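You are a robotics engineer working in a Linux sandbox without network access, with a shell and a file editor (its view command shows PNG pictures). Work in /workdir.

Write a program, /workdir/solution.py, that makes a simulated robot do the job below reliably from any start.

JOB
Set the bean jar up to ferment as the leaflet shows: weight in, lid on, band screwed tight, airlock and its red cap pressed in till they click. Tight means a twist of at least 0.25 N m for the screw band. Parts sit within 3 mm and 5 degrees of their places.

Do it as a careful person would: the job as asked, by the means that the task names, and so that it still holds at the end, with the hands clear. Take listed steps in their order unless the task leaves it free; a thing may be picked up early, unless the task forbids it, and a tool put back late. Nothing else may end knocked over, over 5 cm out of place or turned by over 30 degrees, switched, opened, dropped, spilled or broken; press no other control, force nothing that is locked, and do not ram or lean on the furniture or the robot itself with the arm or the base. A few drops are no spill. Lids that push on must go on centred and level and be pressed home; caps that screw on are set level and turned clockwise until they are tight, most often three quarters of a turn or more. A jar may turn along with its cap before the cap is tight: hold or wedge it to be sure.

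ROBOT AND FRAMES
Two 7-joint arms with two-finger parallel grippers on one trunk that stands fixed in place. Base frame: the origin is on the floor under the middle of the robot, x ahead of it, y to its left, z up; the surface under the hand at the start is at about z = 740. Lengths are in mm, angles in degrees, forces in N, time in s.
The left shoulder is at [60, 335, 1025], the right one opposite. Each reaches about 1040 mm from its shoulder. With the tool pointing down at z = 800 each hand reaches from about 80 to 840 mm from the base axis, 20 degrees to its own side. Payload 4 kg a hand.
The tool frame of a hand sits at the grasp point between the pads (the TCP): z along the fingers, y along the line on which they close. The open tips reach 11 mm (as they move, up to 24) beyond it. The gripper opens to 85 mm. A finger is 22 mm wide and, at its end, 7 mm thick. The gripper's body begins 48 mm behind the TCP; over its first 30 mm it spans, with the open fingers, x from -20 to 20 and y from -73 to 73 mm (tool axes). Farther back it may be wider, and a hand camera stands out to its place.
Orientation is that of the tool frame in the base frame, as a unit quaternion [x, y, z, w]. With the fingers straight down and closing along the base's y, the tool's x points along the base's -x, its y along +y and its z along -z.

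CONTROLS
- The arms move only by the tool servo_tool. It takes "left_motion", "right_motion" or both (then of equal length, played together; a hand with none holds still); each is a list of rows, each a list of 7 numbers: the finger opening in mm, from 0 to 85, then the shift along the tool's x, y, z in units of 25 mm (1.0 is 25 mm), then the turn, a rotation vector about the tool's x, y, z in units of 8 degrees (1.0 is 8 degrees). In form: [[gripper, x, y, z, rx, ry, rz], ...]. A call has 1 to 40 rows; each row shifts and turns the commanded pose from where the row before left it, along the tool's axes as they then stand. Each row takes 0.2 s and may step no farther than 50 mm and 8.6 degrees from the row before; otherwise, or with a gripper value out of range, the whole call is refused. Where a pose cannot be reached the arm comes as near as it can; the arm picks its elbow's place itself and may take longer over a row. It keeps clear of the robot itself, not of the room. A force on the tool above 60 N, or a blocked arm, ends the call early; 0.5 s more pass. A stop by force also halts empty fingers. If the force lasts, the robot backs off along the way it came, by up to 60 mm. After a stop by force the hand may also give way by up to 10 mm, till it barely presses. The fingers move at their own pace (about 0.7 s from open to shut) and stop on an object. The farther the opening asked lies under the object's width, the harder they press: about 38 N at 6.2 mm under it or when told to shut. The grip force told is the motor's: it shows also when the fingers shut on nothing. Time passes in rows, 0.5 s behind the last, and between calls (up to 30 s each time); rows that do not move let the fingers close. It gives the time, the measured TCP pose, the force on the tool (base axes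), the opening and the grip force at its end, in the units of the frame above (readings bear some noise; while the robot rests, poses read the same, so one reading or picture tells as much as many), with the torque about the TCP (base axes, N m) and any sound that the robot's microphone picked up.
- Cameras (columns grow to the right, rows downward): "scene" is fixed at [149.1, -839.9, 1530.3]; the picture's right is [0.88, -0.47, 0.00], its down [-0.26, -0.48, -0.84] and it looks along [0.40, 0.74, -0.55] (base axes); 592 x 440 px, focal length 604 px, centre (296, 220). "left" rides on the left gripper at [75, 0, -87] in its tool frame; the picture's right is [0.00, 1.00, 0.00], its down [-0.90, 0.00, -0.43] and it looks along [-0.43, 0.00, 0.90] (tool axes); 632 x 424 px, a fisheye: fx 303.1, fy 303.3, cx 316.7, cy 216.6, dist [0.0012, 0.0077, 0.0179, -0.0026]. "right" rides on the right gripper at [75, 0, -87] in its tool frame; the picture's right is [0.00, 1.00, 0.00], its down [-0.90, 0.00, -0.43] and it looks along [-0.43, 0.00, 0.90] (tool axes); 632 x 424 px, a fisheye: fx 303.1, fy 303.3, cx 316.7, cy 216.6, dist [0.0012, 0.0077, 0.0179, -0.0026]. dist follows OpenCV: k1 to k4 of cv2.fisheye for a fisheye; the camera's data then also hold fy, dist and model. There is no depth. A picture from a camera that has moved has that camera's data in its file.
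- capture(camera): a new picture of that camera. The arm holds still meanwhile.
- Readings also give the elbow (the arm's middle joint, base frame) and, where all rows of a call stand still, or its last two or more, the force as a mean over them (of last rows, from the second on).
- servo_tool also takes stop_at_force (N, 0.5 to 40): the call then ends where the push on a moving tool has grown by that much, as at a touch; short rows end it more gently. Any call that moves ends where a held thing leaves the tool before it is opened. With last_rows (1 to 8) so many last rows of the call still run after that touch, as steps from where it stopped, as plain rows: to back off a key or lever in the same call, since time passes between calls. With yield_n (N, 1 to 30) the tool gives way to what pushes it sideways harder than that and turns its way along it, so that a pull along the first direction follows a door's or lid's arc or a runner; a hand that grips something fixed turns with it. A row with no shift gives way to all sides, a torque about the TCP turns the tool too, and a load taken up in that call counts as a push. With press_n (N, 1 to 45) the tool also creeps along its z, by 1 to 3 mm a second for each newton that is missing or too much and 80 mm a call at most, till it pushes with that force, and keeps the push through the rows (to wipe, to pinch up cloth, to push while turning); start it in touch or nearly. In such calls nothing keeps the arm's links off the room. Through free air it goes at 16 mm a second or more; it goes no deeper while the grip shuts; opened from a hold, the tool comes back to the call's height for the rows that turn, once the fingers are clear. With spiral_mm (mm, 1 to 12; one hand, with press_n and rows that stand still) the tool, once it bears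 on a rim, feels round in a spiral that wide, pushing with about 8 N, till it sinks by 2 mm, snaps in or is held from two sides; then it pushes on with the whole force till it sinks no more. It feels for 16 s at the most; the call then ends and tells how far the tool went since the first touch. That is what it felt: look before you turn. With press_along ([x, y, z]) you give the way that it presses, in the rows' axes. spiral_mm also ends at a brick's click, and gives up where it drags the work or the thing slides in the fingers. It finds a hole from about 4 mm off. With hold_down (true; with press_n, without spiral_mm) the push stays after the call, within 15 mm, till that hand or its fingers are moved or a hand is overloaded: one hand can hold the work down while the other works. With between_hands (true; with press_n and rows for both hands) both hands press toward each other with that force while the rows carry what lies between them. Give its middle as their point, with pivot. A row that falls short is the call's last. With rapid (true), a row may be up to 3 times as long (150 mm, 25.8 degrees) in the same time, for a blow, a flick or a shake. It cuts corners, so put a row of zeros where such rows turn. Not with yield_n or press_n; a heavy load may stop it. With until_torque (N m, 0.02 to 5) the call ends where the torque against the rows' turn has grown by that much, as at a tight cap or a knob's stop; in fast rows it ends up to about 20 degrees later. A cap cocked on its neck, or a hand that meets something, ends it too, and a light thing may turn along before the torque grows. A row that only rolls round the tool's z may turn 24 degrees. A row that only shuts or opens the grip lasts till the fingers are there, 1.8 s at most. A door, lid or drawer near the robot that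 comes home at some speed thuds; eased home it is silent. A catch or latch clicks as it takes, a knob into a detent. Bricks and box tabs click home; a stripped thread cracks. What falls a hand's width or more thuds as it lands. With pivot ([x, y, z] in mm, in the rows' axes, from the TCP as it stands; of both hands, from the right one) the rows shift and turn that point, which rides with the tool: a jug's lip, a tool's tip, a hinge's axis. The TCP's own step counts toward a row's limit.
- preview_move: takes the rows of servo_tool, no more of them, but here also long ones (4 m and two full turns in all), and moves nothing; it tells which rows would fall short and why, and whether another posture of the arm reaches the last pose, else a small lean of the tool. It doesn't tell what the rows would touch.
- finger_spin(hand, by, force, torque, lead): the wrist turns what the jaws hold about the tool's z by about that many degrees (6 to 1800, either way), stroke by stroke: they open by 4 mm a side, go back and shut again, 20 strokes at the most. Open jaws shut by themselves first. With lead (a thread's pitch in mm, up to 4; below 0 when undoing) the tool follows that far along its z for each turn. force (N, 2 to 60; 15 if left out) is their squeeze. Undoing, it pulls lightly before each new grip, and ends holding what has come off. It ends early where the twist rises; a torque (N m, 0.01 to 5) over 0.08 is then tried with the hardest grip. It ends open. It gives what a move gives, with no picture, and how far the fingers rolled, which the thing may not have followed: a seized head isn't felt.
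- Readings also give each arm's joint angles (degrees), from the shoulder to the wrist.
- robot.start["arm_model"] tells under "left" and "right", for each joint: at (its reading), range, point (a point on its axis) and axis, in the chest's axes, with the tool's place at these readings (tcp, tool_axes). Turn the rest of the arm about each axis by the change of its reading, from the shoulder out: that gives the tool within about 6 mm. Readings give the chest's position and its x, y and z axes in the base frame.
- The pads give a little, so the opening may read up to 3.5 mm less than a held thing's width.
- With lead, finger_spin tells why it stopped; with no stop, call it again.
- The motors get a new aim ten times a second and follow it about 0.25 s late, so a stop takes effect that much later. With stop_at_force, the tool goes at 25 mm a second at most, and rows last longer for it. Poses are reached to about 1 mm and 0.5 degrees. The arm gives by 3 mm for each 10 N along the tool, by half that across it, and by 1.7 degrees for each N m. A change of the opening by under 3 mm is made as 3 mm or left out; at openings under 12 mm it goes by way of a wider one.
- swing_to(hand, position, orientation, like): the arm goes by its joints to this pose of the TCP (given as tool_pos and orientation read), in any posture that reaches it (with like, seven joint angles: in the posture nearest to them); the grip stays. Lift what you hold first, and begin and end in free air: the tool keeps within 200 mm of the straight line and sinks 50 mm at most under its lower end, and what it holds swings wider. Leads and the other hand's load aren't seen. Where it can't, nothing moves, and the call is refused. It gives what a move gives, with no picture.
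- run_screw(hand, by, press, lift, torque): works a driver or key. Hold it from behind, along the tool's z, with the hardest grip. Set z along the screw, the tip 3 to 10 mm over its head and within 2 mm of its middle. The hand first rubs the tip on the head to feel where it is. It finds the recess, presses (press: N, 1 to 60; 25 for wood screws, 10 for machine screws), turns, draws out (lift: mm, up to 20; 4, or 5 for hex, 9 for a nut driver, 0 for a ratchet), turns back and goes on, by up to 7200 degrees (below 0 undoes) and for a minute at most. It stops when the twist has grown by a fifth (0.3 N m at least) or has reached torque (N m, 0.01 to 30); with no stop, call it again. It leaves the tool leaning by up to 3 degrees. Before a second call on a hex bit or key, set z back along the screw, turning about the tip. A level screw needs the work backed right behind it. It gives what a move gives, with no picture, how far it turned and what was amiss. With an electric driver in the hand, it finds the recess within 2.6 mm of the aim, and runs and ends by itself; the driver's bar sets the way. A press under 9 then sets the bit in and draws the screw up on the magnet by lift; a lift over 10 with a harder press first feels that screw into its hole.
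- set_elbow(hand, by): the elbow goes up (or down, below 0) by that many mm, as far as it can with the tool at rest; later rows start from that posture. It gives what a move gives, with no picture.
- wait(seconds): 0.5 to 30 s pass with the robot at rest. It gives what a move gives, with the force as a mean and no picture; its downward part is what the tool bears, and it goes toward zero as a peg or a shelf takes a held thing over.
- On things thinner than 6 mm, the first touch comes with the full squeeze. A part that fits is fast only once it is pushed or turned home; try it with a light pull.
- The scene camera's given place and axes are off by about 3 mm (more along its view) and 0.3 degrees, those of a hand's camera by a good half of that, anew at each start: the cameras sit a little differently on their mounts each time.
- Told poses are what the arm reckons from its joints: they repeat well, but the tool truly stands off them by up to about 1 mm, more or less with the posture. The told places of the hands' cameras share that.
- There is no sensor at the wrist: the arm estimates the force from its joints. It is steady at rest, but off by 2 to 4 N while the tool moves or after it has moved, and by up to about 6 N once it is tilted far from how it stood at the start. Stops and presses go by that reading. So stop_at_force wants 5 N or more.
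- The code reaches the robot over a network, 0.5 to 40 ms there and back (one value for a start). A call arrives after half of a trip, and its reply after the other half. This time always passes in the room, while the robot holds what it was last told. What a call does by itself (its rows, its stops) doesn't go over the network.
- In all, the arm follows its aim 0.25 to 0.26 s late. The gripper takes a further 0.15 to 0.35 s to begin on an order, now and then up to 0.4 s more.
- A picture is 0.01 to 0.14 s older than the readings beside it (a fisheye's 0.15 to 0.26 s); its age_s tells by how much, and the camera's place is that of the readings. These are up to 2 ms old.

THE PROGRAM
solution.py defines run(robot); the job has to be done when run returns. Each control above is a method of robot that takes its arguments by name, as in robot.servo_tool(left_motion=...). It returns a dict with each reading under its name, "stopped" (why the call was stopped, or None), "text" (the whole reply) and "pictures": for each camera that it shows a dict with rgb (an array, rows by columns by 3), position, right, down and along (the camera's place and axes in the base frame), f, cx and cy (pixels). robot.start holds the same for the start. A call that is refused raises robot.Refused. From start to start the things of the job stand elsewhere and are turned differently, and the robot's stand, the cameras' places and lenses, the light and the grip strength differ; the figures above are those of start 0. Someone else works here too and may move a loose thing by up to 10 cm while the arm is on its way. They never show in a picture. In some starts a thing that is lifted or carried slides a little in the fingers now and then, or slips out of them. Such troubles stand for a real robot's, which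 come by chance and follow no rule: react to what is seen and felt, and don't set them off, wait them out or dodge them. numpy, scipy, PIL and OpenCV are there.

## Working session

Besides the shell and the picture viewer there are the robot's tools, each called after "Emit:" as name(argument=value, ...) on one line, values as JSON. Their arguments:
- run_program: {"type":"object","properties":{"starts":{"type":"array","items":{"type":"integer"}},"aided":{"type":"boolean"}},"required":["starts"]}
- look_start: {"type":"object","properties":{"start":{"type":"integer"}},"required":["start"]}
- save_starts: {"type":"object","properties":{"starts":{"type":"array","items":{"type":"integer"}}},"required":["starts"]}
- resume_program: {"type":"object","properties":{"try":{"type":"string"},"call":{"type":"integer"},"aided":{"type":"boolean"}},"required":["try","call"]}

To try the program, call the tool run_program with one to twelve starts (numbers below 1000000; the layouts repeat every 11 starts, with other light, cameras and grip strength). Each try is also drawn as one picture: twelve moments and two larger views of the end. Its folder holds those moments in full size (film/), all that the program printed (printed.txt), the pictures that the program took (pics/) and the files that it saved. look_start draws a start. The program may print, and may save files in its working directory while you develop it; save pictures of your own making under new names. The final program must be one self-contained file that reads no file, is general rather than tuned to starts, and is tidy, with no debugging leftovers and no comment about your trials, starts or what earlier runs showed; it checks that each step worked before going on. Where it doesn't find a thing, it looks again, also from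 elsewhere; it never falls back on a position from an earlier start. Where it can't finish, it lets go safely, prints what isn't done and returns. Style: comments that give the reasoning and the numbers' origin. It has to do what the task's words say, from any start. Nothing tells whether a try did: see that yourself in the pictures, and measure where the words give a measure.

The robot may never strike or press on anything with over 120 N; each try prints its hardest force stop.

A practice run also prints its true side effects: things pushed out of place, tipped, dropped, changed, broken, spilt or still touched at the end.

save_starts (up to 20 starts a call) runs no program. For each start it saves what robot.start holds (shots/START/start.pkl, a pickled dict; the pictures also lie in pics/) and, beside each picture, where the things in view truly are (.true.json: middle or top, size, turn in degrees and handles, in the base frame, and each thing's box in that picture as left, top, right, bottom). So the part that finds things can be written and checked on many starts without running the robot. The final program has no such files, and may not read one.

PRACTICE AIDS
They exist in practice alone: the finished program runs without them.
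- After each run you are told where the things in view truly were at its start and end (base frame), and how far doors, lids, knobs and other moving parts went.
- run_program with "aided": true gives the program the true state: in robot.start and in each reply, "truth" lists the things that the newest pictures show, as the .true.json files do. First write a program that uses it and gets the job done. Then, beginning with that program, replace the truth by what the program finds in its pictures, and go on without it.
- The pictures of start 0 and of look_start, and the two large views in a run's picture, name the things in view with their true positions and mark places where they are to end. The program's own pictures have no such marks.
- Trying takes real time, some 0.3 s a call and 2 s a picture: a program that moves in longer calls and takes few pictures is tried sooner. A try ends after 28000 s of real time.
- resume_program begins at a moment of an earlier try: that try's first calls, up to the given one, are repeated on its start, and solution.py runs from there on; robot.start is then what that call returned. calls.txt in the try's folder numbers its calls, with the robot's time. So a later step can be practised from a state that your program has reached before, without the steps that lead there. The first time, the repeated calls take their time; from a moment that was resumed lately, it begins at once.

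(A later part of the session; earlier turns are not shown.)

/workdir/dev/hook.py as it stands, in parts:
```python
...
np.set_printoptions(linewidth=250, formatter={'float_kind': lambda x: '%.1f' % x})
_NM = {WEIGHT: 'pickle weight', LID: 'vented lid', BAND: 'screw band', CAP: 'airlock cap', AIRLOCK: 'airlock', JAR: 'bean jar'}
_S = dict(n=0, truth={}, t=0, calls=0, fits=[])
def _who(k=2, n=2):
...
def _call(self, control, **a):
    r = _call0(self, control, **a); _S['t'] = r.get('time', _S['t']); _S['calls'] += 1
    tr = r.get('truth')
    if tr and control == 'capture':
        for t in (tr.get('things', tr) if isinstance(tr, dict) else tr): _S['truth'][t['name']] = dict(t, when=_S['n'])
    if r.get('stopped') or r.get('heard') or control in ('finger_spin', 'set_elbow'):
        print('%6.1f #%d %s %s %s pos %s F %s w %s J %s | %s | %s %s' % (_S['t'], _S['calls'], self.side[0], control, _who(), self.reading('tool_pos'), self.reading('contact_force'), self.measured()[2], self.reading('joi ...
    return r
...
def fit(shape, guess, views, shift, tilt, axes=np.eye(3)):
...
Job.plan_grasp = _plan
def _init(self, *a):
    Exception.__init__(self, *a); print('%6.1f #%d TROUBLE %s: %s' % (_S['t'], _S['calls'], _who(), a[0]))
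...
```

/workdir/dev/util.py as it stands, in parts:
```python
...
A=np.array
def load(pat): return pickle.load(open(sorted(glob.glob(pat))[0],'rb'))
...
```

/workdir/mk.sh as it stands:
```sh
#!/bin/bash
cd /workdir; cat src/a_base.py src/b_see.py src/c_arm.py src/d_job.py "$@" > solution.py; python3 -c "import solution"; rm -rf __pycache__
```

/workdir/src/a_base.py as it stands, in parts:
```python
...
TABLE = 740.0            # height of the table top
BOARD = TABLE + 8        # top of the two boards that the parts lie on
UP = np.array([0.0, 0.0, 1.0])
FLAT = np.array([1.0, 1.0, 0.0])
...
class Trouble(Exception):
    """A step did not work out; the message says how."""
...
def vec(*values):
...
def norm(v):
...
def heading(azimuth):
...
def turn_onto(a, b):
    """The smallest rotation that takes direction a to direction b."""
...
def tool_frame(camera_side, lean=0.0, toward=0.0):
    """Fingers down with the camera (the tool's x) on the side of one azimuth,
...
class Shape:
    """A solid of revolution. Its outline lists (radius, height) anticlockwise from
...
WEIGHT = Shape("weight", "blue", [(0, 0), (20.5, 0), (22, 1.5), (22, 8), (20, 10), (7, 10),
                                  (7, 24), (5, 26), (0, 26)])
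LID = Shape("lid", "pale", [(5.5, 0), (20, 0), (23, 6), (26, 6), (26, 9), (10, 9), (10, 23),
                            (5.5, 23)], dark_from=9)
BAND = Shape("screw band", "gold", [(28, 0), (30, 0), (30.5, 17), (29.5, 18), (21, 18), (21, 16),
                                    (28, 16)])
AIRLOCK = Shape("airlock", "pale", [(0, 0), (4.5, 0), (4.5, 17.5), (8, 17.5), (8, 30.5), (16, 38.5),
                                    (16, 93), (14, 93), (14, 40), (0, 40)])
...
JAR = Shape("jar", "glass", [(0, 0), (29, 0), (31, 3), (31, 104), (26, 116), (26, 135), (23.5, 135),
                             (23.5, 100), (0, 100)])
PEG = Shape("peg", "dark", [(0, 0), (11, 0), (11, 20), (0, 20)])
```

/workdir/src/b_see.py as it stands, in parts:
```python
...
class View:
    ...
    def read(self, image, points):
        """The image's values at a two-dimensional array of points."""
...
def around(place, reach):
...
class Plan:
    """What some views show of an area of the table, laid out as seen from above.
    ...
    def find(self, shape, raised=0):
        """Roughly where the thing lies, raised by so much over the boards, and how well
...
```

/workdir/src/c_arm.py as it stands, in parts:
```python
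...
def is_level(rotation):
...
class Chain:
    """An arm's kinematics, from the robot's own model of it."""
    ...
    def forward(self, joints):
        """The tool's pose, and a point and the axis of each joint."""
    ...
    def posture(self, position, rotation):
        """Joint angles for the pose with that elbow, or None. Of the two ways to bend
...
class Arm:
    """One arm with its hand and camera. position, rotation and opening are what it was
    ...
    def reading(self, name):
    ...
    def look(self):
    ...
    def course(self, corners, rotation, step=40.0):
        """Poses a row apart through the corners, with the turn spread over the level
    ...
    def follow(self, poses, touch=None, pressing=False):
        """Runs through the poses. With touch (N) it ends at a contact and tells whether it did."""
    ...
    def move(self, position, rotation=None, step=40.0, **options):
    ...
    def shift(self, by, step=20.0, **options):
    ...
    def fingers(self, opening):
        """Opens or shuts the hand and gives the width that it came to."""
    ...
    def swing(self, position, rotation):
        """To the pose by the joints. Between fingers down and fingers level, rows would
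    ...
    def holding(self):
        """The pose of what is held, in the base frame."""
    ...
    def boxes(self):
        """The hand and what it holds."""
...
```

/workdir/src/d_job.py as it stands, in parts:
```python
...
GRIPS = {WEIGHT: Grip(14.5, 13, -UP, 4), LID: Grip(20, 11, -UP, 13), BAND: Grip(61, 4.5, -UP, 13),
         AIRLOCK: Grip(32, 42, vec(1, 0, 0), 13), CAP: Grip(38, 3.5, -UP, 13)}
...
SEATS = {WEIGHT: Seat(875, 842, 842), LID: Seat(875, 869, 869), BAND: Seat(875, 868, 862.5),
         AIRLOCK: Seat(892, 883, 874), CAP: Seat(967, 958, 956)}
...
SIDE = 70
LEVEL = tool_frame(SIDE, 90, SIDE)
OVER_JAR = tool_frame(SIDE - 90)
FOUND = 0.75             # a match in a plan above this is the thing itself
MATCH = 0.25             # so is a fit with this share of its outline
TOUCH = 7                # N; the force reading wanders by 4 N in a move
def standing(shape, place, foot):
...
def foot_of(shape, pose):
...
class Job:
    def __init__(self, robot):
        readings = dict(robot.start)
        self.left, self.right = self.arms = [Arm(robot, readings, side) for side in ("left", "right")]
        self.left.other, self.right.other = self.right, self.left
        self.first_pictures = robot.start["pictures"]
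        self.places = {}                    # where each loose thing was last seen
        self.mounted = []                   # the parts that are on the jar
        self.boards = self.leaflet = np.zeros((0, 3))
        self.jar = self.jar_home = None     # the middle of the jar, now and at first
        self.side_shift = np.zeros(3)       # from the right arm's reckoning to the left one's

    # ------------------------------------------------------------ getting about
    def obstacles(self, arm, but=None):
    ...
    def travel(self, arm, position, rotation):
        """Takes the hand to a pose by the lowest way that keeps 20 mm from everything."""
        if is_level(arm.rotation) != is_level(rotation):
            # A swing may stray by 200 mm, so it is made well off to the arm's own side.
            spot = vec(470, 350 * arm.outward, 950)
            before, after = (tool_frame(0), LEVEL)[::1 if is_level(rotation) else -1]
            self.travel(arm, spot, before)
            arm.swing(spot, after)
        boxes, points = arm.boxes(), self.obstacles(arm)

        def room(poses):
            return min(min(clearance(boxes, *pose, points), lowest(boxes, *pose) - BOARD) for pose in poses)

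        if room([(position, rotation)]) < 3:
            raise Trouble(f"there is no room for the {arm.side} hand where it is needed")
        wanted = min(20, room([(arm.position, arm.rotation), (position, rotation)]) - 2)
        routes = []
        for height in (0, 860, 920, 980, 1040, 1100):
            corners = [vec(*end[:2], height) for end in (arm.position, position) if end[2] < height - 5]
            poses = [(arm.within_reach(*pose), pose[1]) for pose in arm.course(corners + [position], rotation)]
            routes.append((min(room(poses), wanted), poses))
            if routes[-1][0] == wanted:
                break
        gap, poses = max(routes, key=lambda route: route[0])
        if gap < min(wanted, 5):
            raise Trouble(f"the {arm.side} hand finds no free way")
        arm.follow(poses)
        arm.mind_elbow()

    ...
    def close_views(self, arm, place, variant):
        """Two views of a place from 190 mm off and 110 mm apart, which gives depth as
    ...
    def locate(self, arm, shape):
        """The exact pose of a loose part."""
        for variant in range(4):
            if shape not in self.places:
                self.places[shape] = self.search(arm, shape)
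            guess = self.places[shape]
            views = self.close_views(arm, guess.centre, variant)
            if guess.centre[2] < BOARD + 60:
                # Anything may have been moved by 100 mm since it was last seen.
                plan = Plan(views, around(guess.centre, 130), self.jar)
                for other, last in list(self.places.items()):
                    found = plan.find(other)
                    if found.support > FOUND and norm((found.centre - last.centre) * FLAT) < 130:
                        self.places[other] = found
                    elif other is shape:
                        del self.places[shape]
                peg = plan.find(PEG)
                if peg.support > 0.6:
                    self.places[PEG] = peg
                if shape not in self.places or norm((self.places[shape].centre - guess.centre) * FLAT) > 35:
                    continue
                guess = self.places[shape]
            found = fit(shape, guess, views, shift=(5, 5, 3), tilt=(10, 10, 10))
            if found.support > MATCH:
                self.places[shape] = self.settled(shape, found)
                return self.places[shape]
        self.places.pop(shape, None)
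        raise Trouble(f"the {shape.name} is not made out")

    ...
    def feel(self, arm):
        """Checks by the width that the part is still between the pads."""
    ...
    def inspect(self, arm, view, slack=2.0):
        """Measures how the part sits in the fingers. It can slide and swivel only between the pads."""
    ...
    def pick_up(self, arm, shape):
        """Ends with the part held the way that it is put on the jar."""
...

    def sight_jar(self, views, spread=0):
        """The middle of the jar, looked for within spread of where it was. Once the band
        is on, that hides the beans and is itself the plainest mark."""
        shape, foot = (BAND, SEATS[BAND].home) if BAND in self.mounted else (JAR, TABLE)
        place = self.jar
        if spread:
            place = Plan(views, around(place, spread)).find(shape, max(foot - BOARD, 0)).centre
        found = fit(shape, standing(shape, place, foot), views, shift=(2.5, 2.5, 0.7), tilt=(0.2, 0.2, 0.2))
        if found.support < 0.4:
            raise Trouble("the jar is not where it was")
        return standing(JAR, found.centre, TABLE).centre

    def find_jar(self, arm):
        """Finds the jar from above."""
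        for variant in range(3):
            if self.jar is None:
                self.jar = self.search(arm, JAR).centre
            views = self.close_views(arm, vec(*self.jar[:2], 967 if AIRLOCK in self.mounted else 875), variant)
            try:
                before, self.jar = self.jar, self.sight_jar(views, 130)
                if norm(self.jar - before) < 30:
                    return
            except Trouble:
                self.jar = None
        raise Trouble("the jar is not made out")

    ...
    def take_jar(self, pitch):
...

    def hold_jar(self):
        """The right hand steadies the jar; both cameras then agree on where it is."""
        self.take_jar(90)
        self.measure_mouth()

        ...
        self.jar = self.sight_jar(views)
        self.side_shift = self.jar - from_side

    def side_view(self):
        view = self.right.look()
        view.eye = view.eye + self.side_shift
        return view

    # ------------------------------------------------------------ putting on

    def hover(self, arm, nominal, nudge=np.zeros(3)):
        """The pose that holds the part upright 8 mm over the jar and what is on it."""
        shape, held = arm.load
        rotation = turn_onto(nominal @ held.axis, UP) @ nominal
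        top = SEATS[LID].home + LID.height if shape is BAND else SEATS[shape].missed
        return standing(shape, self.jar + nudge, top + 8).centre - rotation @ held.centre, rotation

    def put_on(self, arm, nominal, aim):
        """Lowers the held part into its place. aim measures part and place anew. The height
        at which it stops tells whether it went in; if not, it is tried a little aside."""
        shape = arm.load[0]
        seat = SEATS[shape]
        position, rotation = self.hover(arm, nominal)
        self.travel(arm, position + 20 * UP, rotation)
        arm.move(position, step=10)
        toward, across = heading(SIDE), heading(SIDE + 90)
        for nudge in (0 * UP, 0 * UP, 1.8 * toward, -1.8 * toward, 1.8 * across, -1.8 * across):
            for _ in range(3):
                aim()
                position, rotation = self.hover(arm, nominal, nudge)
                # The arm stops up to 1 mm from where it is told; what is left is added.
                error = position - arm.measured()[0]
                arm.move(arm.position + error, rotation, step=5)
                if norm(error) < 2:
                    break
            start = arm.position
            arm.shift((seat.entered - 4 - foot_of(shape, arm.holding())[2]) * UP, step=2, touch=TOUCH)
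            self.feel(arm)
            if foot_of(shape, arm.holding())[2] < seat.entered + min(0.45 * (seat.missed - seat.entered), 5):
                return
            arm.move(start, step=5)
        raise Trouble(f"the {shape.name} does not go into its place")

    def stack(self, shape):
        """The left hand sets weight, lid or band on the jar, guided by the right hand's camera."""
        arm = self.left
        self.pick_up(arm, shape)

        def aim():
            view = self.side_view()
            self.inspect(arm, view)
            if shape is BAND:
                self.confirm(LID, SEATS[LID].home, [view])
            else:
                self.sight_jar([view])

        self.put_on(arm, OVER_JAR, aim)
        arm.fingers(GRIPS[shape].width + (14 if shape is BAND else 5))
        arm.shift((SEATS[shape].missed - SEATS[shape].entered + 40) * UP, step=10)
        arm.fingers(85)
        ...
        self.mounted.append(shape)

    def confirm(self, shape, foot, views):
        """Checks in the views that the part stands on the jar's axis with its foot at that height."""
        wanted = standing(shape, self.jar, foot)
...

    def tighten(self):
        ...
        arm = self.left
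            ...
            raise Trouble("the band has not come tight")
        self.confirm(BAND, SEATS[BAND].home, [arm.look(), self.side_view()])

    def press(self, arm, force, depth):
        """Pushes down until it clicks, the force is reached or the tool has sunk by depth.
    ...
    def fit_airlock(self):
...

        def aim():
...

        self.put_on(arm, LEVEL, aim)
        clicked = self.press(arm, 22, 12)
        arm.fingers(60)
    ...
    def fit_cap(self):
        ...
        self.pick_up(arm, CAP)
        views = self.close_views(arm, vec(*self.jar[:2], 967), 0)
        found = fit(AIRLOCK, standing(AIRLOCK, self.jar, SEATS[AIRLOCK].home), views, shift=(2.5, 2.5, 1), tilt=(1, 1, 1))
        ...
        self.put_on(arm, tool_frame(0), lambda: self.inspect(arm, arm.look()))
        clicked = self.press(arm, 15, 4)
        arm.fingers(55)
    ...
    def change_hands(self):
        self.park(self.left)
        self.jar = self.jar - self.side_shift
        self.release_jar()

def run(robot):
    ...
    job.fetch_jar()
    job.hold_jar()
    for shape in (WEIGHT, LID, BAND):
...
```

View /workdir/view/a.png

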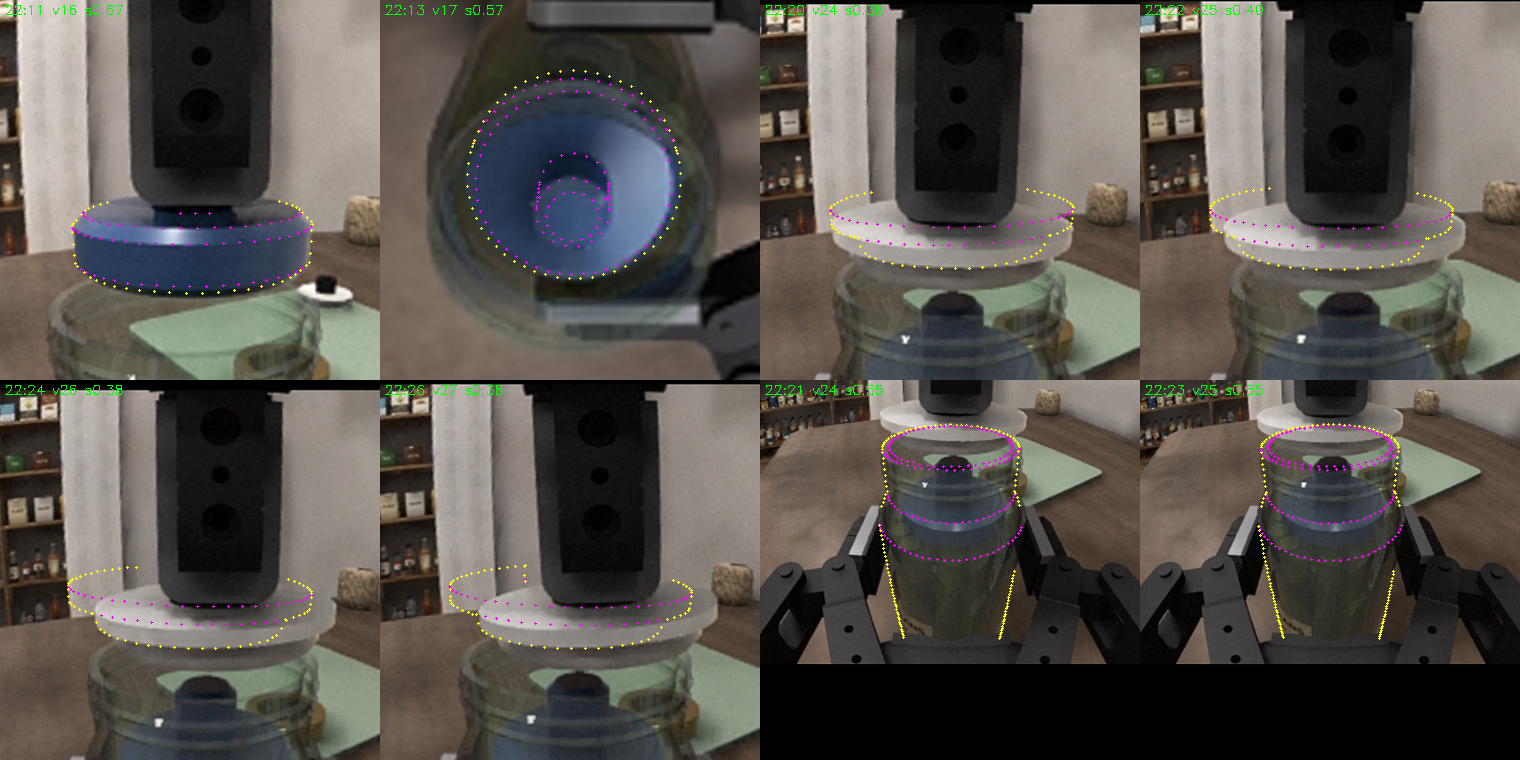

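```bash
cd /workdir && python3 - <<'E'
p='src/a_base.py'; s=open(p).read()
s=s.replace('''BAND = Shape(''','''GROMMET = Shape("grommet", "dark", [(5.5, 0), (10, 0), (10, 14), (5.5, 14)])
BAND = Shape(''')
open(p,'w').write(s)
p='src/d_job.py'; s=open(p).read()
s=s.replace("MATCH = 0.25 ","MATCH = 0.45 ")
s=s.replace('''        self.side_shift = np.zeros(3)       # from the right arm's reckoning to the left one's
''','')
a=s.index("    def sight_jar("); b=s.index("    def find_jar(")
s=s[:a]+'''    def sight_jar(self, views, spread=0):
        """The middle of the jar, looked for within spread of where it was. The glass is
        faint, so what is already on the jar serves as its mark."""
        place = self.jar
        if spread:
            plan = Plan(views, around(place, spread))
            place = (plan.find(BAND, SEATS[BAND].home - BOARD) if BAND in self.mounted else plan.find(JAR)).centre
        shape, foot = ((BAND, SEATS[BAND].home) if AIRLOCK in self.mounted else
                       (GROMMET, SEATS[AIRLOCK].missed - GROMMET.height) if LID in self.mounted else (JAR, TABLE))
        found = fit(shape, standing(shape, place, foot), views, shift=(2.5, 2.5, 0.5), tilt=(0.2, 0.2, 0.2))
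        if found.support < 0.4:
            raise Trouble("the jar is not where it was")
        return standing(JAR, found.centre, TABLE).centre

'''+s[b:]
a=s.index("    def hold_jar("); b=s.index("    def confirm(")
s=s[:a]+'''    # ------------------------------------------------------------ putting on

    def hover(self, arm, nominal, nudge=np.zeros(3)):
        """The pose that holds the part upright 8 mm over the jar and what is on it."""
        shape, held = arm.load
        rotation = turn_onto(nominal @ held.axis, UP) @ nominal
        top = SEATS[AIRLOCK if shape is BAND else shape].missed
        return standing(shape, self.jar + nudge, top + 8).centre - rotation @ held.centre, rotation

    def put_on(self, arm, nominal):
        """Lowers the held part into its place. The height at which it stops tells whether
        it went in; if not, all is measured again and it is tried a little aside."""
        shape = arm.load[0]
        seat = SEATS[shape]
        toward, across = heading(SIDE), heading(SIDE + 90)
        for nudge in (0 * UP, 0 * UP, 1.8 * toward, -1.8 * toward, 1.8 * across, -1.8 * across):
            # Drawn back by 60 mm, the camera is over the jar and the part is out of its way.
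            position, rotation = self.hover(arm, nominal)
            self.travel(arm, position + 15 * UP - 60 * rotation[:, 0] * FLAT, rotation)
            view = arm.look()
            self.inspect(arm, view)
            self.jar = self.sight_jar([view])
            position, rotation = self.hover(arm, nominal, nudge)
            arm.follow(arm.course([position + 6 * UP, position], rotation, step=12))
            # The arm stops up to 1 mm from where it is told; that much is made up.
            arm.shift((self.jar + nudge - foot_of(shape, arm.holding())) * FLAT)
            start = arm.position
            arm.shift((seat.entered - 4 - foot_of(shape, arm.holding())[2]) * UP, step=2, touch=TOUCH)
            self.feel(arm)
            if foot_of(shape, arm.holding())[2] < seat.entered + min(0.45 * (seat.missed - seat.entered), 5):
                return
            arm.move(start + 10 * UP, step=5)
        raise Trouble(f"the {shape.name} does not go into its place")

    def look_down(self, arm):
        """A view of the jar's top from straight above."""
        self.travel(arm, vec(*self.jar[:2], 960) - 65 * OVER_JAR[:, 0], OVER_JAR)
        return arm.look()

    def stack(self, shape):
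        """The left hand sets weight, lid or band on the jar while the right hand holds it."""
        arm = self.left
        self.pick_up(arm, shape)
        self.put_on(arm, OVER_JAR)
        arm.fingers(GRIPS[shape].width + (14 if shape is BAND else 5))
        arm.move(vec(*arm.position[:2], 950), step=10)
        arm.fingers(85)
        self.confirm(shape, SEATS[shape].entered, [self.look_down(arm)] + ([] if shape is WEIGHT else [self.right.look()]))
        self.mounted.append(shape)

'''+s[b:]
s=s.replace("[arm.look(), self.side_view()]","[self.look_down(arm), self.right.look()]")
a=s.index("        def aim():\n            view = arm.look()"); b=s.index("        clicked = self.press(arm, 22, 12)")
s=s[:a].rstrip()+"\n        self.put_on(arm, LEVEL)\n"+s[b:]
a=s.index("        views = self.close_views(arm, vec(*self.jar[:2], 967), 0)"); b=s.index("        clicked = self.press(arm, 15, 4)")
s=s[:a]+"        self.put_on(arm, tool_frame(0))\n"+s[b:]
s=s.replace("        self.jar = self.jar - self.side_shift\n","").replace("job.hold_jar()","job.take_jar(90)")
open(p,'w').write(s)
p='dev/hook.py'; s=open(p).read()
s=s.replace("JAR: 'bean jar'}","JAR: 'bean jar', GROMMET: 'vented lid'}")
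s=s.replace('''def _init(self''','''_shift0 = Arm.shift
def _shift(self, by, *a, **k):
    if _who(n=1) == 'put_on':
        job = _sys._getframe(1).f_locals['self']
        before = foot_of(self.load[0], self.holding()) - job.jar * FLAT
        r = _shift0(self, by, *a, **k)
        if k.get('touch'): print('%6.1f   DESCENT %s foot %s -> %s' % (_S['t'], self.load[0].name, before, foot_of(self.load[0], self.holding()) - job.jar * FLAT))
        return r
    r = _shift0(self, by, *a, **k)
    if _who(n=1) == 'press': print('       press', self.reading('tool_pos'), self.reading('contact_force'))
    return r
Arm.shift = _shift
def _init(self''')
s=s.replace("if r.get('stopped') or r.get('heard')","if (r.get('stopped') and not (a.get('stop_at_force') and 'as was asked' in r['stopped'] and _who(n=1) in ('put_on', 'carry_jar', 'put_down'))) or r.get('heard')")
open(p,'w').write(s)
E
./mk.sh dev/hook.py
```

```text
(no output)
```

Emit:
run_program(starts=[9], aided=true)

```text
start 9: the program ran to its end; ended at 282 s after 168 calls; force stops 0; side effects: ferment airlock is still touched; picture: runs/023_start9/film.png
truly, at the start (base frame, mm): bean jar middle [690.0, -15.0, 807.0], turned -83.0 degrees; pickle weight middle [704.0, 149.0, 761.0], turned -20.0 degrees; vented lid middle [732.0, 269.0, 759.0], turned 105.0 degrees; screw band middle [604.0, 129.0, 757.0], turned -35.0 degrees; airlock middle [575.0, -249.0, 764.0], turned 36.0 degrees; airlock cap middle [662.0, -168.0, 755.0], turned -97.0 degrees; pale green peg board middle [681.0, -252.0, 754.0], turned -97.0 degrees; pale green board middle [664.0, 195.0, 744.0], turned -78.0 degrees
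truly, at the end (base frame, mm): bean jar middle [480.0, -38.0, 807.0], turned -83.0 degrees; pickle weight middle [480.0, -38.0, 855.0], turned -21.0 degrees; vented lid middle [479.0, -38.0, 880.0], turned 89.0 degrees; screw band middle [480.0, -38.0, 871.0], turned 143.0 degrees; airlock middle [463.0, -350.0, 936.0], turned -84.0 degrees; airlock cap middle [662.0, -168.0, 755.0], turned -97.0 degrees; pale green peg board middle [681.0, -252.0, 754.0], turned -97.0 degrees; pale green board middle [664.0, 195.0, 744.0], turned -78.0 degrees
confirm<stack v[21, 22] s 0.82 c [480.4 -36.7 880.2] d [0.0 -0.2 -0.3] tilt 0.9 err [0.4 0.3 0.2]
 152.0   find ew band locate<grasp s 1.12 c [605.0 130.0 757.0] err [1.0 1.0 0.0]
 152.0   find peg     locate<grasp s 0.71 c [722.5 97.5 758.0] 
 152.0   find peg     locate<grasp s 0.71 c [722.5 97.5 758.0] 
 152.0   fit19 ew band locate<grasp v[23, 24] s 0.83 c [605.2 128.7 758.2] d [0.2 -1.3 1.2] tilt 1.4 err [1.2 -0.3 1.2]
 152.0   grasp screw band pos [605.2 128.7 771.2] cam az -20 lean 0 askew 0 open 79 (0.1 s)
 157.1   fit20 ew band grasp<pick_up v[25] s 0.78 c [605.1 128.8 758.1] d [-0.1 0.1 1.1] tilt 1.0 err [1.1 -0.2 1.1]
 161.0   fit21 ew band grasp<pick_up v[26] s 0.95 c [605.6 128.8 758.4] d [0.4 0.1 1.4] tilt 0.7 err [1.6 -0.2 1.4]
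 165.3   fit22 ew band inspect<grasp v[27] s 0.99 c [605.9 129.1 813.2] d [0.1 0.1 0.4] tilt 0.6 err [0.9 0.1 1.2]
 168.8   fit23 ew band inspect<put_on v[28] s 0.98 c [423.6 -15.0 923.4] d [-0.0 -0.0 0.1] tilt 0.4 err [1.6 -0.0 1.4]
 168.8   fit24 grommet sight_jar<put_on v[28] s 0.79 c [480.0 -37.1 885.0] d [-0.4 -0.6 0.0] tilt 0.0 err [-0.0 0.9 4.0]
 175.6   DESCENT screw band foot [0.1 -0.5 899.7] -> [0.9 -0.4 870.5]
 182.7   fit25 ew band confirm<stack v[29, 30] s 0.71 c [480.2 -37.4 876.9] d [0.2 -0.2 -0.1] tilt 1.0 err [0.2 -0.4 -1.1]
 233.7 #136 l finger_spin tighten<run pos [480.1 -37.5 887.5] F [-0.2 0.3 -0.4] w 74.4 J [22, 47, -37, 75, 28, 67, 94] | the twist at the wrist rose to the torque asked for |  531.0
 242.4   fit26 ew band confirm<tighten v[31, 32] s 0.67 c [480.0 -37.5 870.8] d [0.0 -0.4 -0.7] tilt 1.2 err [0.0 0.5 -1.2]
 264.5   find airlock locate<grasp s 1.10 c [575.0 -250.0 764.0] err [0.0 -1.0 0.0]
 264.5   find red cap locate<grasp s 1.05 c [660.0 -170.0 755.5] err [-2.0 -2.0 0.5]
 264.5   fit27 airlock locate<grasp v[33, 34] s 0.75 c [574.7 -249.3 762.0] d [-0.3 0.7 -2.0] tilt 89.8 err [-0.3 -0.3 -2.0]
 264.5   grasp airlock pos [578.1 -254.8 777.4] cam az -59 lean 0 askew 0 open 50 (0.1 s)
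 271.8   fit28 airlock grasp<pick_up v[35] s 0.79 c [574.9 -249.6 763.3] d [0.3 -0.3 -0.7] tilt 89.6 err [-0.1 -0.6 -0.7]
 275.6   fit29 airlock grasp<pick_up v[36] s 0.89 c [574.5 -249.3 763.1] d [-0.2 -0.1 -0.9] tilt 89.3 err [-0.5 -0.3 -0.9]
 279.2   fit30 airlock inspect<grasp v[37] s 0.94 c [573.0 -249.2 816.7] d [-0.3 0.4 -1.5] tilt 90.0 err [-1.0 -0.2 -2.3]
 281.6 #167 TROUBLE swing<travel: the robot refused a move of the right arm: it found no way there; nothing moved
END t 282 calls 167 pics 38
```

```bash
cd /workdir/dev; cat > t5.py <<'E'
from lab import *
s=start(9); C=Chain(s['arm_model']['right'],A(s['chest position']),A(s['chest axes']))
def dev(a,b):
    qa,qb=C.posture(*a),C.posture(*b)
    if qa is None or qb is None: return None
    P=A([C.forward(qa+(qb-qa)*t)[0] for t in np.linspace(0,1,21)]); d=b[0]-a[0]
    t=np.clip((P-a[0])@d/(d@d+1e-9),0,1); off=np.linalg.norm(P-a[0]-t[:,None]*d,axis=1).max()
    return round(off),round(min(a[0][2],b[0][2])-P[:,2].min()),qa.round(),qb.round(),P[:,1].max().round(),P[:,0].max().round()
L=tool_frame(70,90,70)
print(dev((vec(470,-350,950),tool_frame(0)),(vec(470,-350,950),L)))
res=[]
for pa in ([470,-350,950],[550,-350,950],[550,-400,1000],[620,-400,1000],[620,-350,950],[550,-330,900]):
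  for lean,az in ((0,0),(20,0),(40,0),(55,0),(30,30),(45,30),(40,-20),(60,20)):
    for cam in (az,):
      for pb in ([470,-300,950],[540,-300,950],[500,-250,1000],[560,-300,1000],[500,-230,950]):
       for lz in (70,45):
        r=dev((vec(*pa),tool_frame(cam,lean,az)),(vec(*pb),tool_frame(lz,90,lz)))
        if r: res.append((r[0]+3*max(r[1],0),pa,lean,az,pb,lz,r))
res.sort(key=lambda r:r[0])
for r in res[:8]: print(r)
for r in [r for r in res if r[5]==70][:5]: print(r)
for r in [r for r in res if r[2]<=20][:5]: print(r)
E
python3 t5.py
```

```text
(274, 46, array([-27.,  23., -34., 101.,  15.,  61., -12.]), array([-57.,  59., -16., 107., 121., -85., -19.]), np.float64(-350.0), np.float64(701.0))
(8, [550, -330, 900], 60, 20, [470, -300, 950], 45, (8, 0, array([-38.,  38., -23., 142.,  34., -50.,  12.]), array([-56.,  59., -15., 138.,  90., -77.,  16.]), np.float64(-300.0), np.float64(550.0)))
(11, [550, -400, 1000], 60, 20, [560, -300, 1000], 45, (11, 0, array([-64.,  22., -37., 131.,  73., -33., -28.]), array([-48.,  49., -18., 127.,  81., -75.,  -3.]), np.float64(-300.0), np.float64(567.0)))
(13, [550, -400, 1000], 60, 20, [500, -230, 950], 45, (13, 0, array([-64.,  22., -37., 131.,  73., -33., -28.]), array([-40.,  60., -15., 141.,  74., -83.,  23.]), np.float64(-230.0), np.float64(550.0)))
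(14, [620, -350, 950], 60, 20, [560, -300, 1000], 45, (14, 0, array([-40.,  32., -27., 127.,  45., -33.,  -7.]), array([-48.,  49., -18., 127.,  81., -75.,  -3.]), np.float64(-300.0), np.float64(623.0)))
(15, [550, -400, 1000], 60, 20, [540, -300, 950], 45, (15, 0, array([-64.,  22., -37., 131.,  73., -33., -28.]), array([-48.,  57., -16., 128.,  83., -77.,   6.]), np.float64(-300.0), np.float64(559.0)))
(17, [550, -330, 900], 60, 20, [500, -250, 1000], 45, (17, 0, array([-38.,  38., -23., 142.,  34., -50.,  12.]), array([-46.,  49., -18., 141.,  77., -79.,  12.]), np.float64(-250.0), np.float64(552.0)))
(18, [550, -350, 950], 60, 20, [500, -250, 1000], 45, (18, 0, array([-48.,  28., -30., 138.,  45., -39.,  -2.]), array([-46.,  49., -18., 141.,  77., -79.,  12.]), np.float64(-250.0), np.float64(551.0)))
(19, [550, -330, 900], 60, 20, [500, -230, 950], 45, (19, 0, array([-38.,  38., -23., 142.,  34., -50.,  12.]), array([-40.,  60., -15., 141.,  74., -83.,  23.]), np.float64(-230.0), np.float64(551.0)))
(25, [620, -350, 950], 60, 20, [470, -300, 950], 70, (25, 0, array([-40.,  32., -27., 127.,  45., -33.,  -7.]), array([-52.,  58., -16., 114., 116., -81., -14.]), np.float64(-299.0), np.float64(628.0)))
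(34, [620, -400, 1000], 60, 20, [470, -300, 950], 70, (34, 0, array([-51.,  27., -31., 121.,  72., -29., -33.]), array([-52.,  58., -16., 114., 116., -81., -14.]), np.float64(-300.0), np.float64(620.0)))
(34, [550, -330, 900], 45, 30, [470, -300, 950], 70, (34, 0, array([-42.,  30., -29., 128.,  75., -20., -30.]), array([-52.,  58., -16., 114., 116., -81., -14.]), np.float64(-292.0), np.float64(563.0)))
(36, [550, -400, 1000], 60, 20, [470, -300, 950], 70, (36, 0, array([-64.,  22., -37., 131.,  73., -33., -28.]), array([-52.,  58., -16., 114., 116., -81., -14.]), np.float64(-300.0), np.float64(562.0)))
(36, [620, -400, 1000], 60, 20, [500, -230, 950], 70, (36, 0, array([-51.,  27., -31., 121.,  72., -29., -33.]), array([-41.,  58., -16., 117., 104., -78.,  -9.]), np.float64(-230.0), np.float64(621.0)))
(117, [470, -350, 950], 20, 0, [560, -300, 1000], 45, (99, 6, array([-50.,  15., -55., 120.,  25.,  33., -21.]), array([-48.,  49., -18., 127.,  81., -75.,  -3.]), np.float64(-300.0), np.float64(620.0)))
(120, [550, -330, 900], 20, 0, [500, -250, 1000], 70, (117, 1, array([-23.,  26., -31., 112.,  31.,  29., -29.]), array([-45.,  51., -18., 116., 107., -80., -18.]), np.float64(-250.0), np.float64(666.0)))
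(127, [550, -330, 900], 20, 0, [560, -300, 1000], 45, (88, 13, array([-23.,  26., -31., 112.,  31.,  29., -29.]), array([-48.,  49., -18., 127.,  81., -75.,  -3.]), np.float64(-300.0), np.float64(637.0)))
(151, [550, -330, 900], 20, 0, [470, -300, 950], 70, (118, 11, array([-23.,  26., -31., 112.,  31.,  29., -29.]), array([-52.,  58., -16., 114., 116., -81., -14.]), np.float64(-299.0), np.float64(662.0)))
(153, [550, -350, 950], 20, 0, [500, -250, 1000], 70, (138, 5, array([-30.,  22., -36., 107.,  23.,  36., -18.]), array([-45.,  51., -18., 116., 107., -80., -18.]), np.float64(-250.0), np.float64(686.0)))
```

```bash
cd /workdir/dev; python3 - <<'E'
exec(open('t5.py').read().split("L=tool_frame")[0])
L=tool_frame(70,90,70)
for P in ([520,-320,950],[480,-330,950],[540,-300,960]):
  for lean,az in ((55,0),(60,10),(65,20),(55,20)):
    a,b,c=(vec(*P),tool_frame(0)),(vec(*P),tool_frame(az,lean,az)),(vec(*P),L)
    print(P,lean,az,dev(a,b),dev(b,c) and dev(b,c)[:2],dev(b,c) and dev(b,c)[3])
E
```

```text
[520, -320, 950] 55 0 None None None
[520, -320, 950] 60 10 None None None
[520, -320, 950] 65 20 None None None
[520, -320, 950] 55 20 (76, 48, array([-17.,  28., -28.,  91.,  14.,  64., -14.]), array([-48.,  23., -36., 142.,  37., -31.,  -1.]), np.float64(-320.0), np.float64(558.0)) (102, 0) [-49.  60. -16. 104. 114. -84. -21.]
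[480, -330, 950] 55 0 None None None
[480, -330, 950] 60 10 None None None
[480, -330, 950] 65 20 None None None
[480, -330, 950] 55 20 None None None
[540, -300, 960] 55 0 (116, 29, array([-13.,  30., -26.,  86.,  14.,  67., -15.]), array([-25.,  21., -40., 142., -30., -39.,  27.]), np.float64(-191.0), np.float64(570.0)) (180, 0) [-46.  58. -16. 104. 111. -83. -22.]
[540, -300, 960] 60 10 None None None
[540, -300, 960] 65 20 None None None
[540, -300, 960] 55 20 (67, 45, array([-13.,  30., -26.,  86.,  14.,  67., -15.]), array([-44.,  22., -38., 139.,  31., -28.,  -0.]), np.float64(-300.0), np.float64(578.0)) (106, 0) [-46.  58. -16. 104. 111. -83. -22.]
```

```bash
cd /workdir/dev; python3 - <<'E'
exec(open('t5.py').read().split("L=tool_frame")[0])
L=tool_frame(70,90,70); res=[]
for pa in ([520,-350,950],[560,-350,950],[600,-350,950]):
 for la in (0,20):
  for pb in ([560,-350,950],[600,-350,950],[600,-350,980],[620,-380,980]):
   for lean,az in ((45,20),(50,15),(55,20),(50,30),(60,25)):
    for pc in ([470,-300,950],[500,-300,960]):
     a,b,c=(vec(*pa),tool_frame(0,la,0)),(vec(*pb),tool_frame(az,lean,az)),(vec(*pc),L)
     r,s=dev(a,b),dev(b,c)
     if r and s: res.append((max(r[0]+3*max(r[1],0),s[0]+3*max(s[1],0)),pa,la,pb,lean,az,pc,r[:2],s[:2],r[2],r[3]))
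res.sort(key=lambda r:r[0])
for r in res[:4]+[r for r in res if r[2]==0][:4]: print(r)
E
```

```text
(36, [520, -350, 950], 20, [600, -350, 980], 50, 15, [470, -300, 950], (27, 0), (33, 1), array([-36.,  19., -42., 112.,  24.,  35., -19.]), array([-44.,  22., -38., 123.,  54., -11., -28.]))
(36, [560, -350, 950], 20, [600, -350, 980], 50, 15, [470, -300, 950], (34, 0), (33, 1), array([-29.,  23., -35., 105.,  23.,  37., -17.]), array([-44.,  22., -38., 123.,  54., -11., -28.]))
(38, [520, -350, 950], 20, [620, -380, 980], 60, 25, [470, -300, 950], (38, 0), (28, 2), array([-36.,  19., -42., 112.,  24.,  35., -19.]), array([-48.,  30., -28., 120.,  75., -32., -31.]))
(38, [520, -350, 950], 20, [620, -380, 980], 60, 25, [500, -300, 960], (38, 0), (29, 0), array([-36.,  19., -42., 112.,  24.,  35., -19.]), array([-48.,  30., -28., 120.,  75., -32., -31.]))
(106, [520, -350, 950], 0, [620, -380, 980], 50, 15, [470, -300, 950], (79, 9), (44, 13), array([-21.,  28., -28.,  91.,  14.,  64., -10.]), array([-45.,  25., -34., 119.,  76., -12., -47.]))
(106, [520, -350, 950], 0, [620, -380, 980], 50, 15, [500, -300, 960], (79, 9), (44, 8), array([-21.,  28., -28.,  91.,  14.,  64., -10.]), array([-45.,  25., -34., 119.,  76., -12., -47.]))
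(108, [520, -350, 950], 0, [600, -350, 980], 50, 15, [470, -300, 950], (69, 13), (33, 1), array([-21.,  28., -28.,  91.,  14.,  64., -10.]), array([-44.,  22., -38., 123.,  54., -11., -28.]))
(108, [520, -350, 950], 0, [600, -350, 980], 50, 15, [500, -300, 960], (69, 13), (39, 0), array([-21.,  28., -28.,  91.,  14.,  64., -10.]), array([-44.,  22., -38., 123.,  54., -11., -28.]))
```

```bash
cd /workdir && python3 - <<'E'
p='src/d_job.py'; s=open(p).read()
a=s.index("            # A swing may stray"); b=s.index("        boxes, points = arm.boxes(), self.obstacles(arm)\n\n        def room")
s=s[:a]+'''            first, *others = WRIST_FLIP[::1 if is_level(rotation) else -1]
            self.travel(arm, *first)
            for pose in others:
                arm.swing(*pose)
'''+s[b:]
s=s.replace('''FOUND = 0.75 ''','''# The right hand's way from fingers down to fingers level, by the joints: it leads through
# a straight wrist, which by the arm's model keeps the tool within 40 mm of these poses.
WRIST_FLIP = [(vec(520, -350, 950), tool_frame(0, 20, 0)), (vec(600, -350, 980), tool_frame(15, 50, 15)),
              (vec(470, -300, 950), LEVEL)]
FOUND = 0.75 ''')
s=s.replace("                peg = plan.find(PEG)\n                if peg.support > 0.6:","                peg = plan.find(PEG)\n                if peg.support > 0.6 and arm is self.right:")
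open(p,'w').write(s)
E
./mk.sh dev/hook.py
```

```text
(no output)
```

Emit:
run_program(starts=[9], aided=true)

```text
start 9: the program ran to its end; ended at 440 s after 284 calls; force stops 0; side effects: none; picture: runs/024_start9/film.png
truly, at the start (base frame, mm): bean jar middle [690.0, -15.0, 807.0], turned -83.0 degrees; pickle weight middle [704.0, 149.0, 761.0], turned -20.0 degrees; vented lid middle [732.0, 269.0, 759.0], turned 105.0 degrees; screw band middle [604.0, 129.0, 757.0], turned -35.0 degrees; airlock middle [575.0, -249.0, 764.0], turned 36.0 degrees; airlock cap middle [662.0, -168.0, 755.0], turned -97.0 degrees; pale green peg board middle [681.0, -252.0, 754.0], turned -97.0 degrees; pale green board middle [664.0, 195.0, 744.0], turned -78.0 degrees
truly, at the end (base frame, mm): bean jar middle [690.0, -12.0, 807.0], turned -82.0 degrees; pickle weight middle [691.0, -12.0, 855.0], turned -23.0 degrees; vented lid middle [690.0, -12.0, 880.0], turned 92.0 degrees; screw band middle [690.0, -12.0, 871.0], turned 143.0 degrees; airlock middle [690.0, -12.0, 920.0], turned -110.0 degrees; airlock cap middle [690.0, -12.0, 964.0], turned -117.0 degrees; pale green board middle [664.0, 195.0, 744.0], turned -78.0 degrees; pale green peg board middle [681.0, -252.0, 754.0], turned -97.0 degrees
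, 22, 76, -52] |  | snap 
       press [481.6 -39.3 991.1] [-2.5 0.1 15.7]
 352.3   find red cap locate<grasp s 1.05 c [662.5 -165.0 755.5] err [0.5 3.0 0.5]
 352.3   find peg     locate<grasp s 1.20 c [725.0 -227.5 758.0] 
 352.3   fit34 red cap locate<grasp v[43, 44] s 0.95 c [662.2 -168.1 755.4] d [-0.3 -3.1 -0.1] tilt 0.3 err [0.2 -0.1 0.4]
 352.3   grasp red cap pos [662.2 -168.1 774.3] cam az 20 lean 0 askew 0 open 56 (0.1 s)
 356.8   fit35 red cap grasp<pick_up v[45] s 0.97 c [662.0 -168.0 755.7] d [-0.2 0.1 0.2] tilt 0.4 err [-0.0 0.0 0.7]
 360.6   fit36 red cap grasp<pick_up v[46] s 0.98 c [662.2 -168.3 755.5] d [-0.0 -0.2 0.0] tilt 0.0 err [0.2 -0.3 0.5]
 364.8   fit37 red cap inspect<grasp v[47] s 1.00 c [661.6 -167.8 810.1] d [-0.3 -0.1 -0.1] tilt 0.6 err [0.6 -0.8 0.1]
 369.4   fit38 red cap inspect<put_on v[48] s 1.00 c [419.9 -39.3 997.4] d [0.5 0.1 0.4] tilt 0.5 err [0.9 -0.3 0.4] tt 1
 369.4   fit39 ew band sight_jar<put_on v[48] s 0.58 c [480.7 -39.7 871.6] d [0.5 -0.6 0.1] tilt 0.0 err [1.7 -0.7 0.6]
 375.5   DESCENT red cap foot [0.1 -0.4 974.8] -> [0.0 0.4 958.2]
       press [481.3 -39.4 984.6] [-0.7 -0.9 3.9]
       press [481.6 -39.2 984.5] [-1.4 -1.5 7.3]
       press [481.4 -39.2 984.5] [-0.9 -1.6 10.5]
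       press [481.4 -38.9 984.4] [-1.1 -1.9 13.7]
       press [481.7 -39.2 983.8] [-1.5 -1.8 16.5]
 387.4 #251 r servo_tool press_on_top<fit_cap pos [480.5 -39.6 996.0] F [-0.5 0.2 2.2] w 14.0 J [14, 34, -37, 75, 20, 77, -50] | stopped in row 11 (right hand): TOUCH; the commanded pose no |  
       press [480.6 -39.5 995.9] [-0.7 0.1 4.9]
       press [480.2 -39.5 995.8] [-0.1 0.2 7.8]
       press [480.6 -39.5 995.7] [-0.8 0.2 10.4]
       press [480.5 -39.2 995.6] [-0.2 -0.2 13.5]
       press [480.6 -39.2 995.5] [-0.6 0.0 16.6]
       press [480.9 -39.3 995.6] [-0.8 -0.1 18.2]
       press [481.2 -39.2 995.5] [-1.2 -0.5 21.3]
       press [481.5 -38.9 995.3] [-1.4 -0.8 24.4]
 393.9 #260 r servo_tool press<press_on_top pos [481.2 -38.8 994.2] F [-1.8 -2.8 27.7] w 14.4 J [14, 34, -36, 76, 20, 76, -50] |  | snap 
       press [481.2 -38.8 994.2] [-1.8 -2.8 27.7]
 411.1   find ew band sight_jar<close_on_jar s 0.60 c [483.2 -32.2 871.5] err [4.2 6.8 0.5]
 411.1   fit40 ew band sight_jar<close_on_jar v[49] s 0.80 c [478.9 -40.1 871.6] d [-4.3 -7.8 0.1] tilt 0.1 err [-0.1 -1.1 0.6]
 414.4   fit41 ew band sight_jar<close_on_jar v[50] s 0.81 c [479.0 -40.9 871.9] d [0.1 -0.9 0.4] tilt 0.1 err [-0.0 -1.9 0.9]
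END t 440 calls 284 pics 51
```

```bash
cd /workdir; grep -n -E "DESCENT|airlock|grommet|snap|TROUBLE|press \[" runs/024*/printed.txt | cut -c1-170 | sed -n '1,36p'
```

```text
4:  12.5   find airlock survey<run s 1.04 c [575.0 -247.5 764.0] 
30: 112.1   DESCENT weight foot [-0.7 0.7 883.4] -> [-0.3 0.1 843.5]
40: 149.4   DESCENT lid foot [0.2 -0.4 882.2] -> [0.5 -0.8 869.4]
50: 179.2   fit24 grommet sight_jar<put_on v[30] s 0.87 c [479.8 -38.9 885.0] d [0.1 -0.4 0.0] tilt 0.0 err [0.8 0.1 4.0]
51: 186.2   DESCENT screw band foot [-0.6 0.8 899.5] -> [0.0 -0.2 870.1]
55: 275.0   find airlock locate<grasp s 1.10 c [575.0 -250.0 764.0] err [0.0 -1.0 0.0]
57: 275.0   fit27 airlock locate<grasp v[35, 36] s 0.73 c [574.7 -248.9 762.3] d [-0.3 1.1 -1.7] tilt 90.0 err [-0.3 0.1 -1.7]
58: 275.0   grasp airlock pos [578.1 -254.5 777.4] cam az -59 lean 0 askew 0 open 50 (0.1 s)
59: 282.6   fit28 airlock grasp<pick_up v[37] s 0.80 c [575.2 -249.5 763.3] d [0.4 -0.5 -0.7] tilt 89.6 err [0.2 -0.5 -0.7]
60: 286.4   fit29 airlock grasp<pick_up v[38] s 0.87 c [574.8 -249.0 763.3] d [0.1 -0.1 -0.7] tilt 89.4 err [-0.2 -0.0 -0.7]
61: 290.2   fit30 airlock inspect<grasp v[39] s 0.93 c [573.9 -249.0 816.1] d [-0.5 0.4 -1.4] tilt 89.8 err [-1.1 0.0 -1.9]
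62: 303.1   fit31 airlock inspect<put_on v[40] s 0.83 c [479.3 -39.9 961.2] d [-0.2 -0.2 0.1] tilt 1.0 err [0.3 1.1 -0.8]
63: 303.1   fit32 grommet sight_jar<put_on v[40] s 0.87 c [478.5 -40.0 884.9] d [-1.3 -1.1 -0.1] tilt 0.0 err [-0.5 -1.0 4.9]
64: 307.6   DESCENT airlock foot [0.2 0.9 900.1] -> [0.5 0.8 882.8]
65:       press [472.9 -53.8 936.2] [3.6 1.6 -1.2]
66:       press [473.7 -53.5 936.2] [5.1 1.0 3.6]
67:       press [473.5 -53.4 934.4] [3.3 -0.5 5.9]
68:       press [473.6 -53.4 932.5] [3.3 0.2 5.6]
69:       press [473.4 -53.5 931.7] [4.3 0.1 9.2]
70:       press [473.3 -53.6 931.2] [3.9 0.3 11.6]
71:       press [473.1 -53.4 930.7] [3.3 -0.9 13.5]
72:       press [473.1 -53.4 930.2] [3.6 -0.8 16.2]
73:       press [473.1 -53.6 929.5] [4.1 -1.9 20.5]
76: 338.9 #207 r servo_tool press_on_top<fit_airlock pos [481.1 -39.4 994.5] F [-1.3 -0.5 1.3] w 22.0 J [13, 35, -38, 75, 21, 77, -51] | stopped in row 14 (right hand): T
77:       press [481.1 -39.3 994.5] [-1.5 -0.9 4.0]
78:       press [481.4 -39.2 994.5] [-1.6 -1.2 7.2]
79:       press [481.2 -39.2 994.4] [-1.0 -1.7 10.1]
80:       press [481.7 -39.1 994.4] [-1.6 -2.3 13.4]
81:       press [481.7 -39.2 994.3] [-1.9 -2.6 16.3]
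82: 343.2 #213 r servo_tool press<press_on_top pos [481.6 -39.3 991.1] F [-2.5 0.1 15.7] w 22.4 J [13, 35, -38, 76, 22, 76, -52] |  | snap 
83:       press [481.6 -39.3 991.1] [-2.5 0.1 15.7]
93: 375.5   DESCENT red cap foot [0.1 -0.4 974.8] -> [0.0 0.4 958.2]
94:       press [481.3 -39.4 984.6] [-0.7 -0.9 3.9]
95:       press [481.6 -39.2 984.5] [-1.4 -1.5 7.3]
96:       press [481.4 -39.2 984.5] [-0.9 -1.6 10.5]
97:       press [481.4 -38.9 984.4] [-1.1 -1.9 13.7]
```

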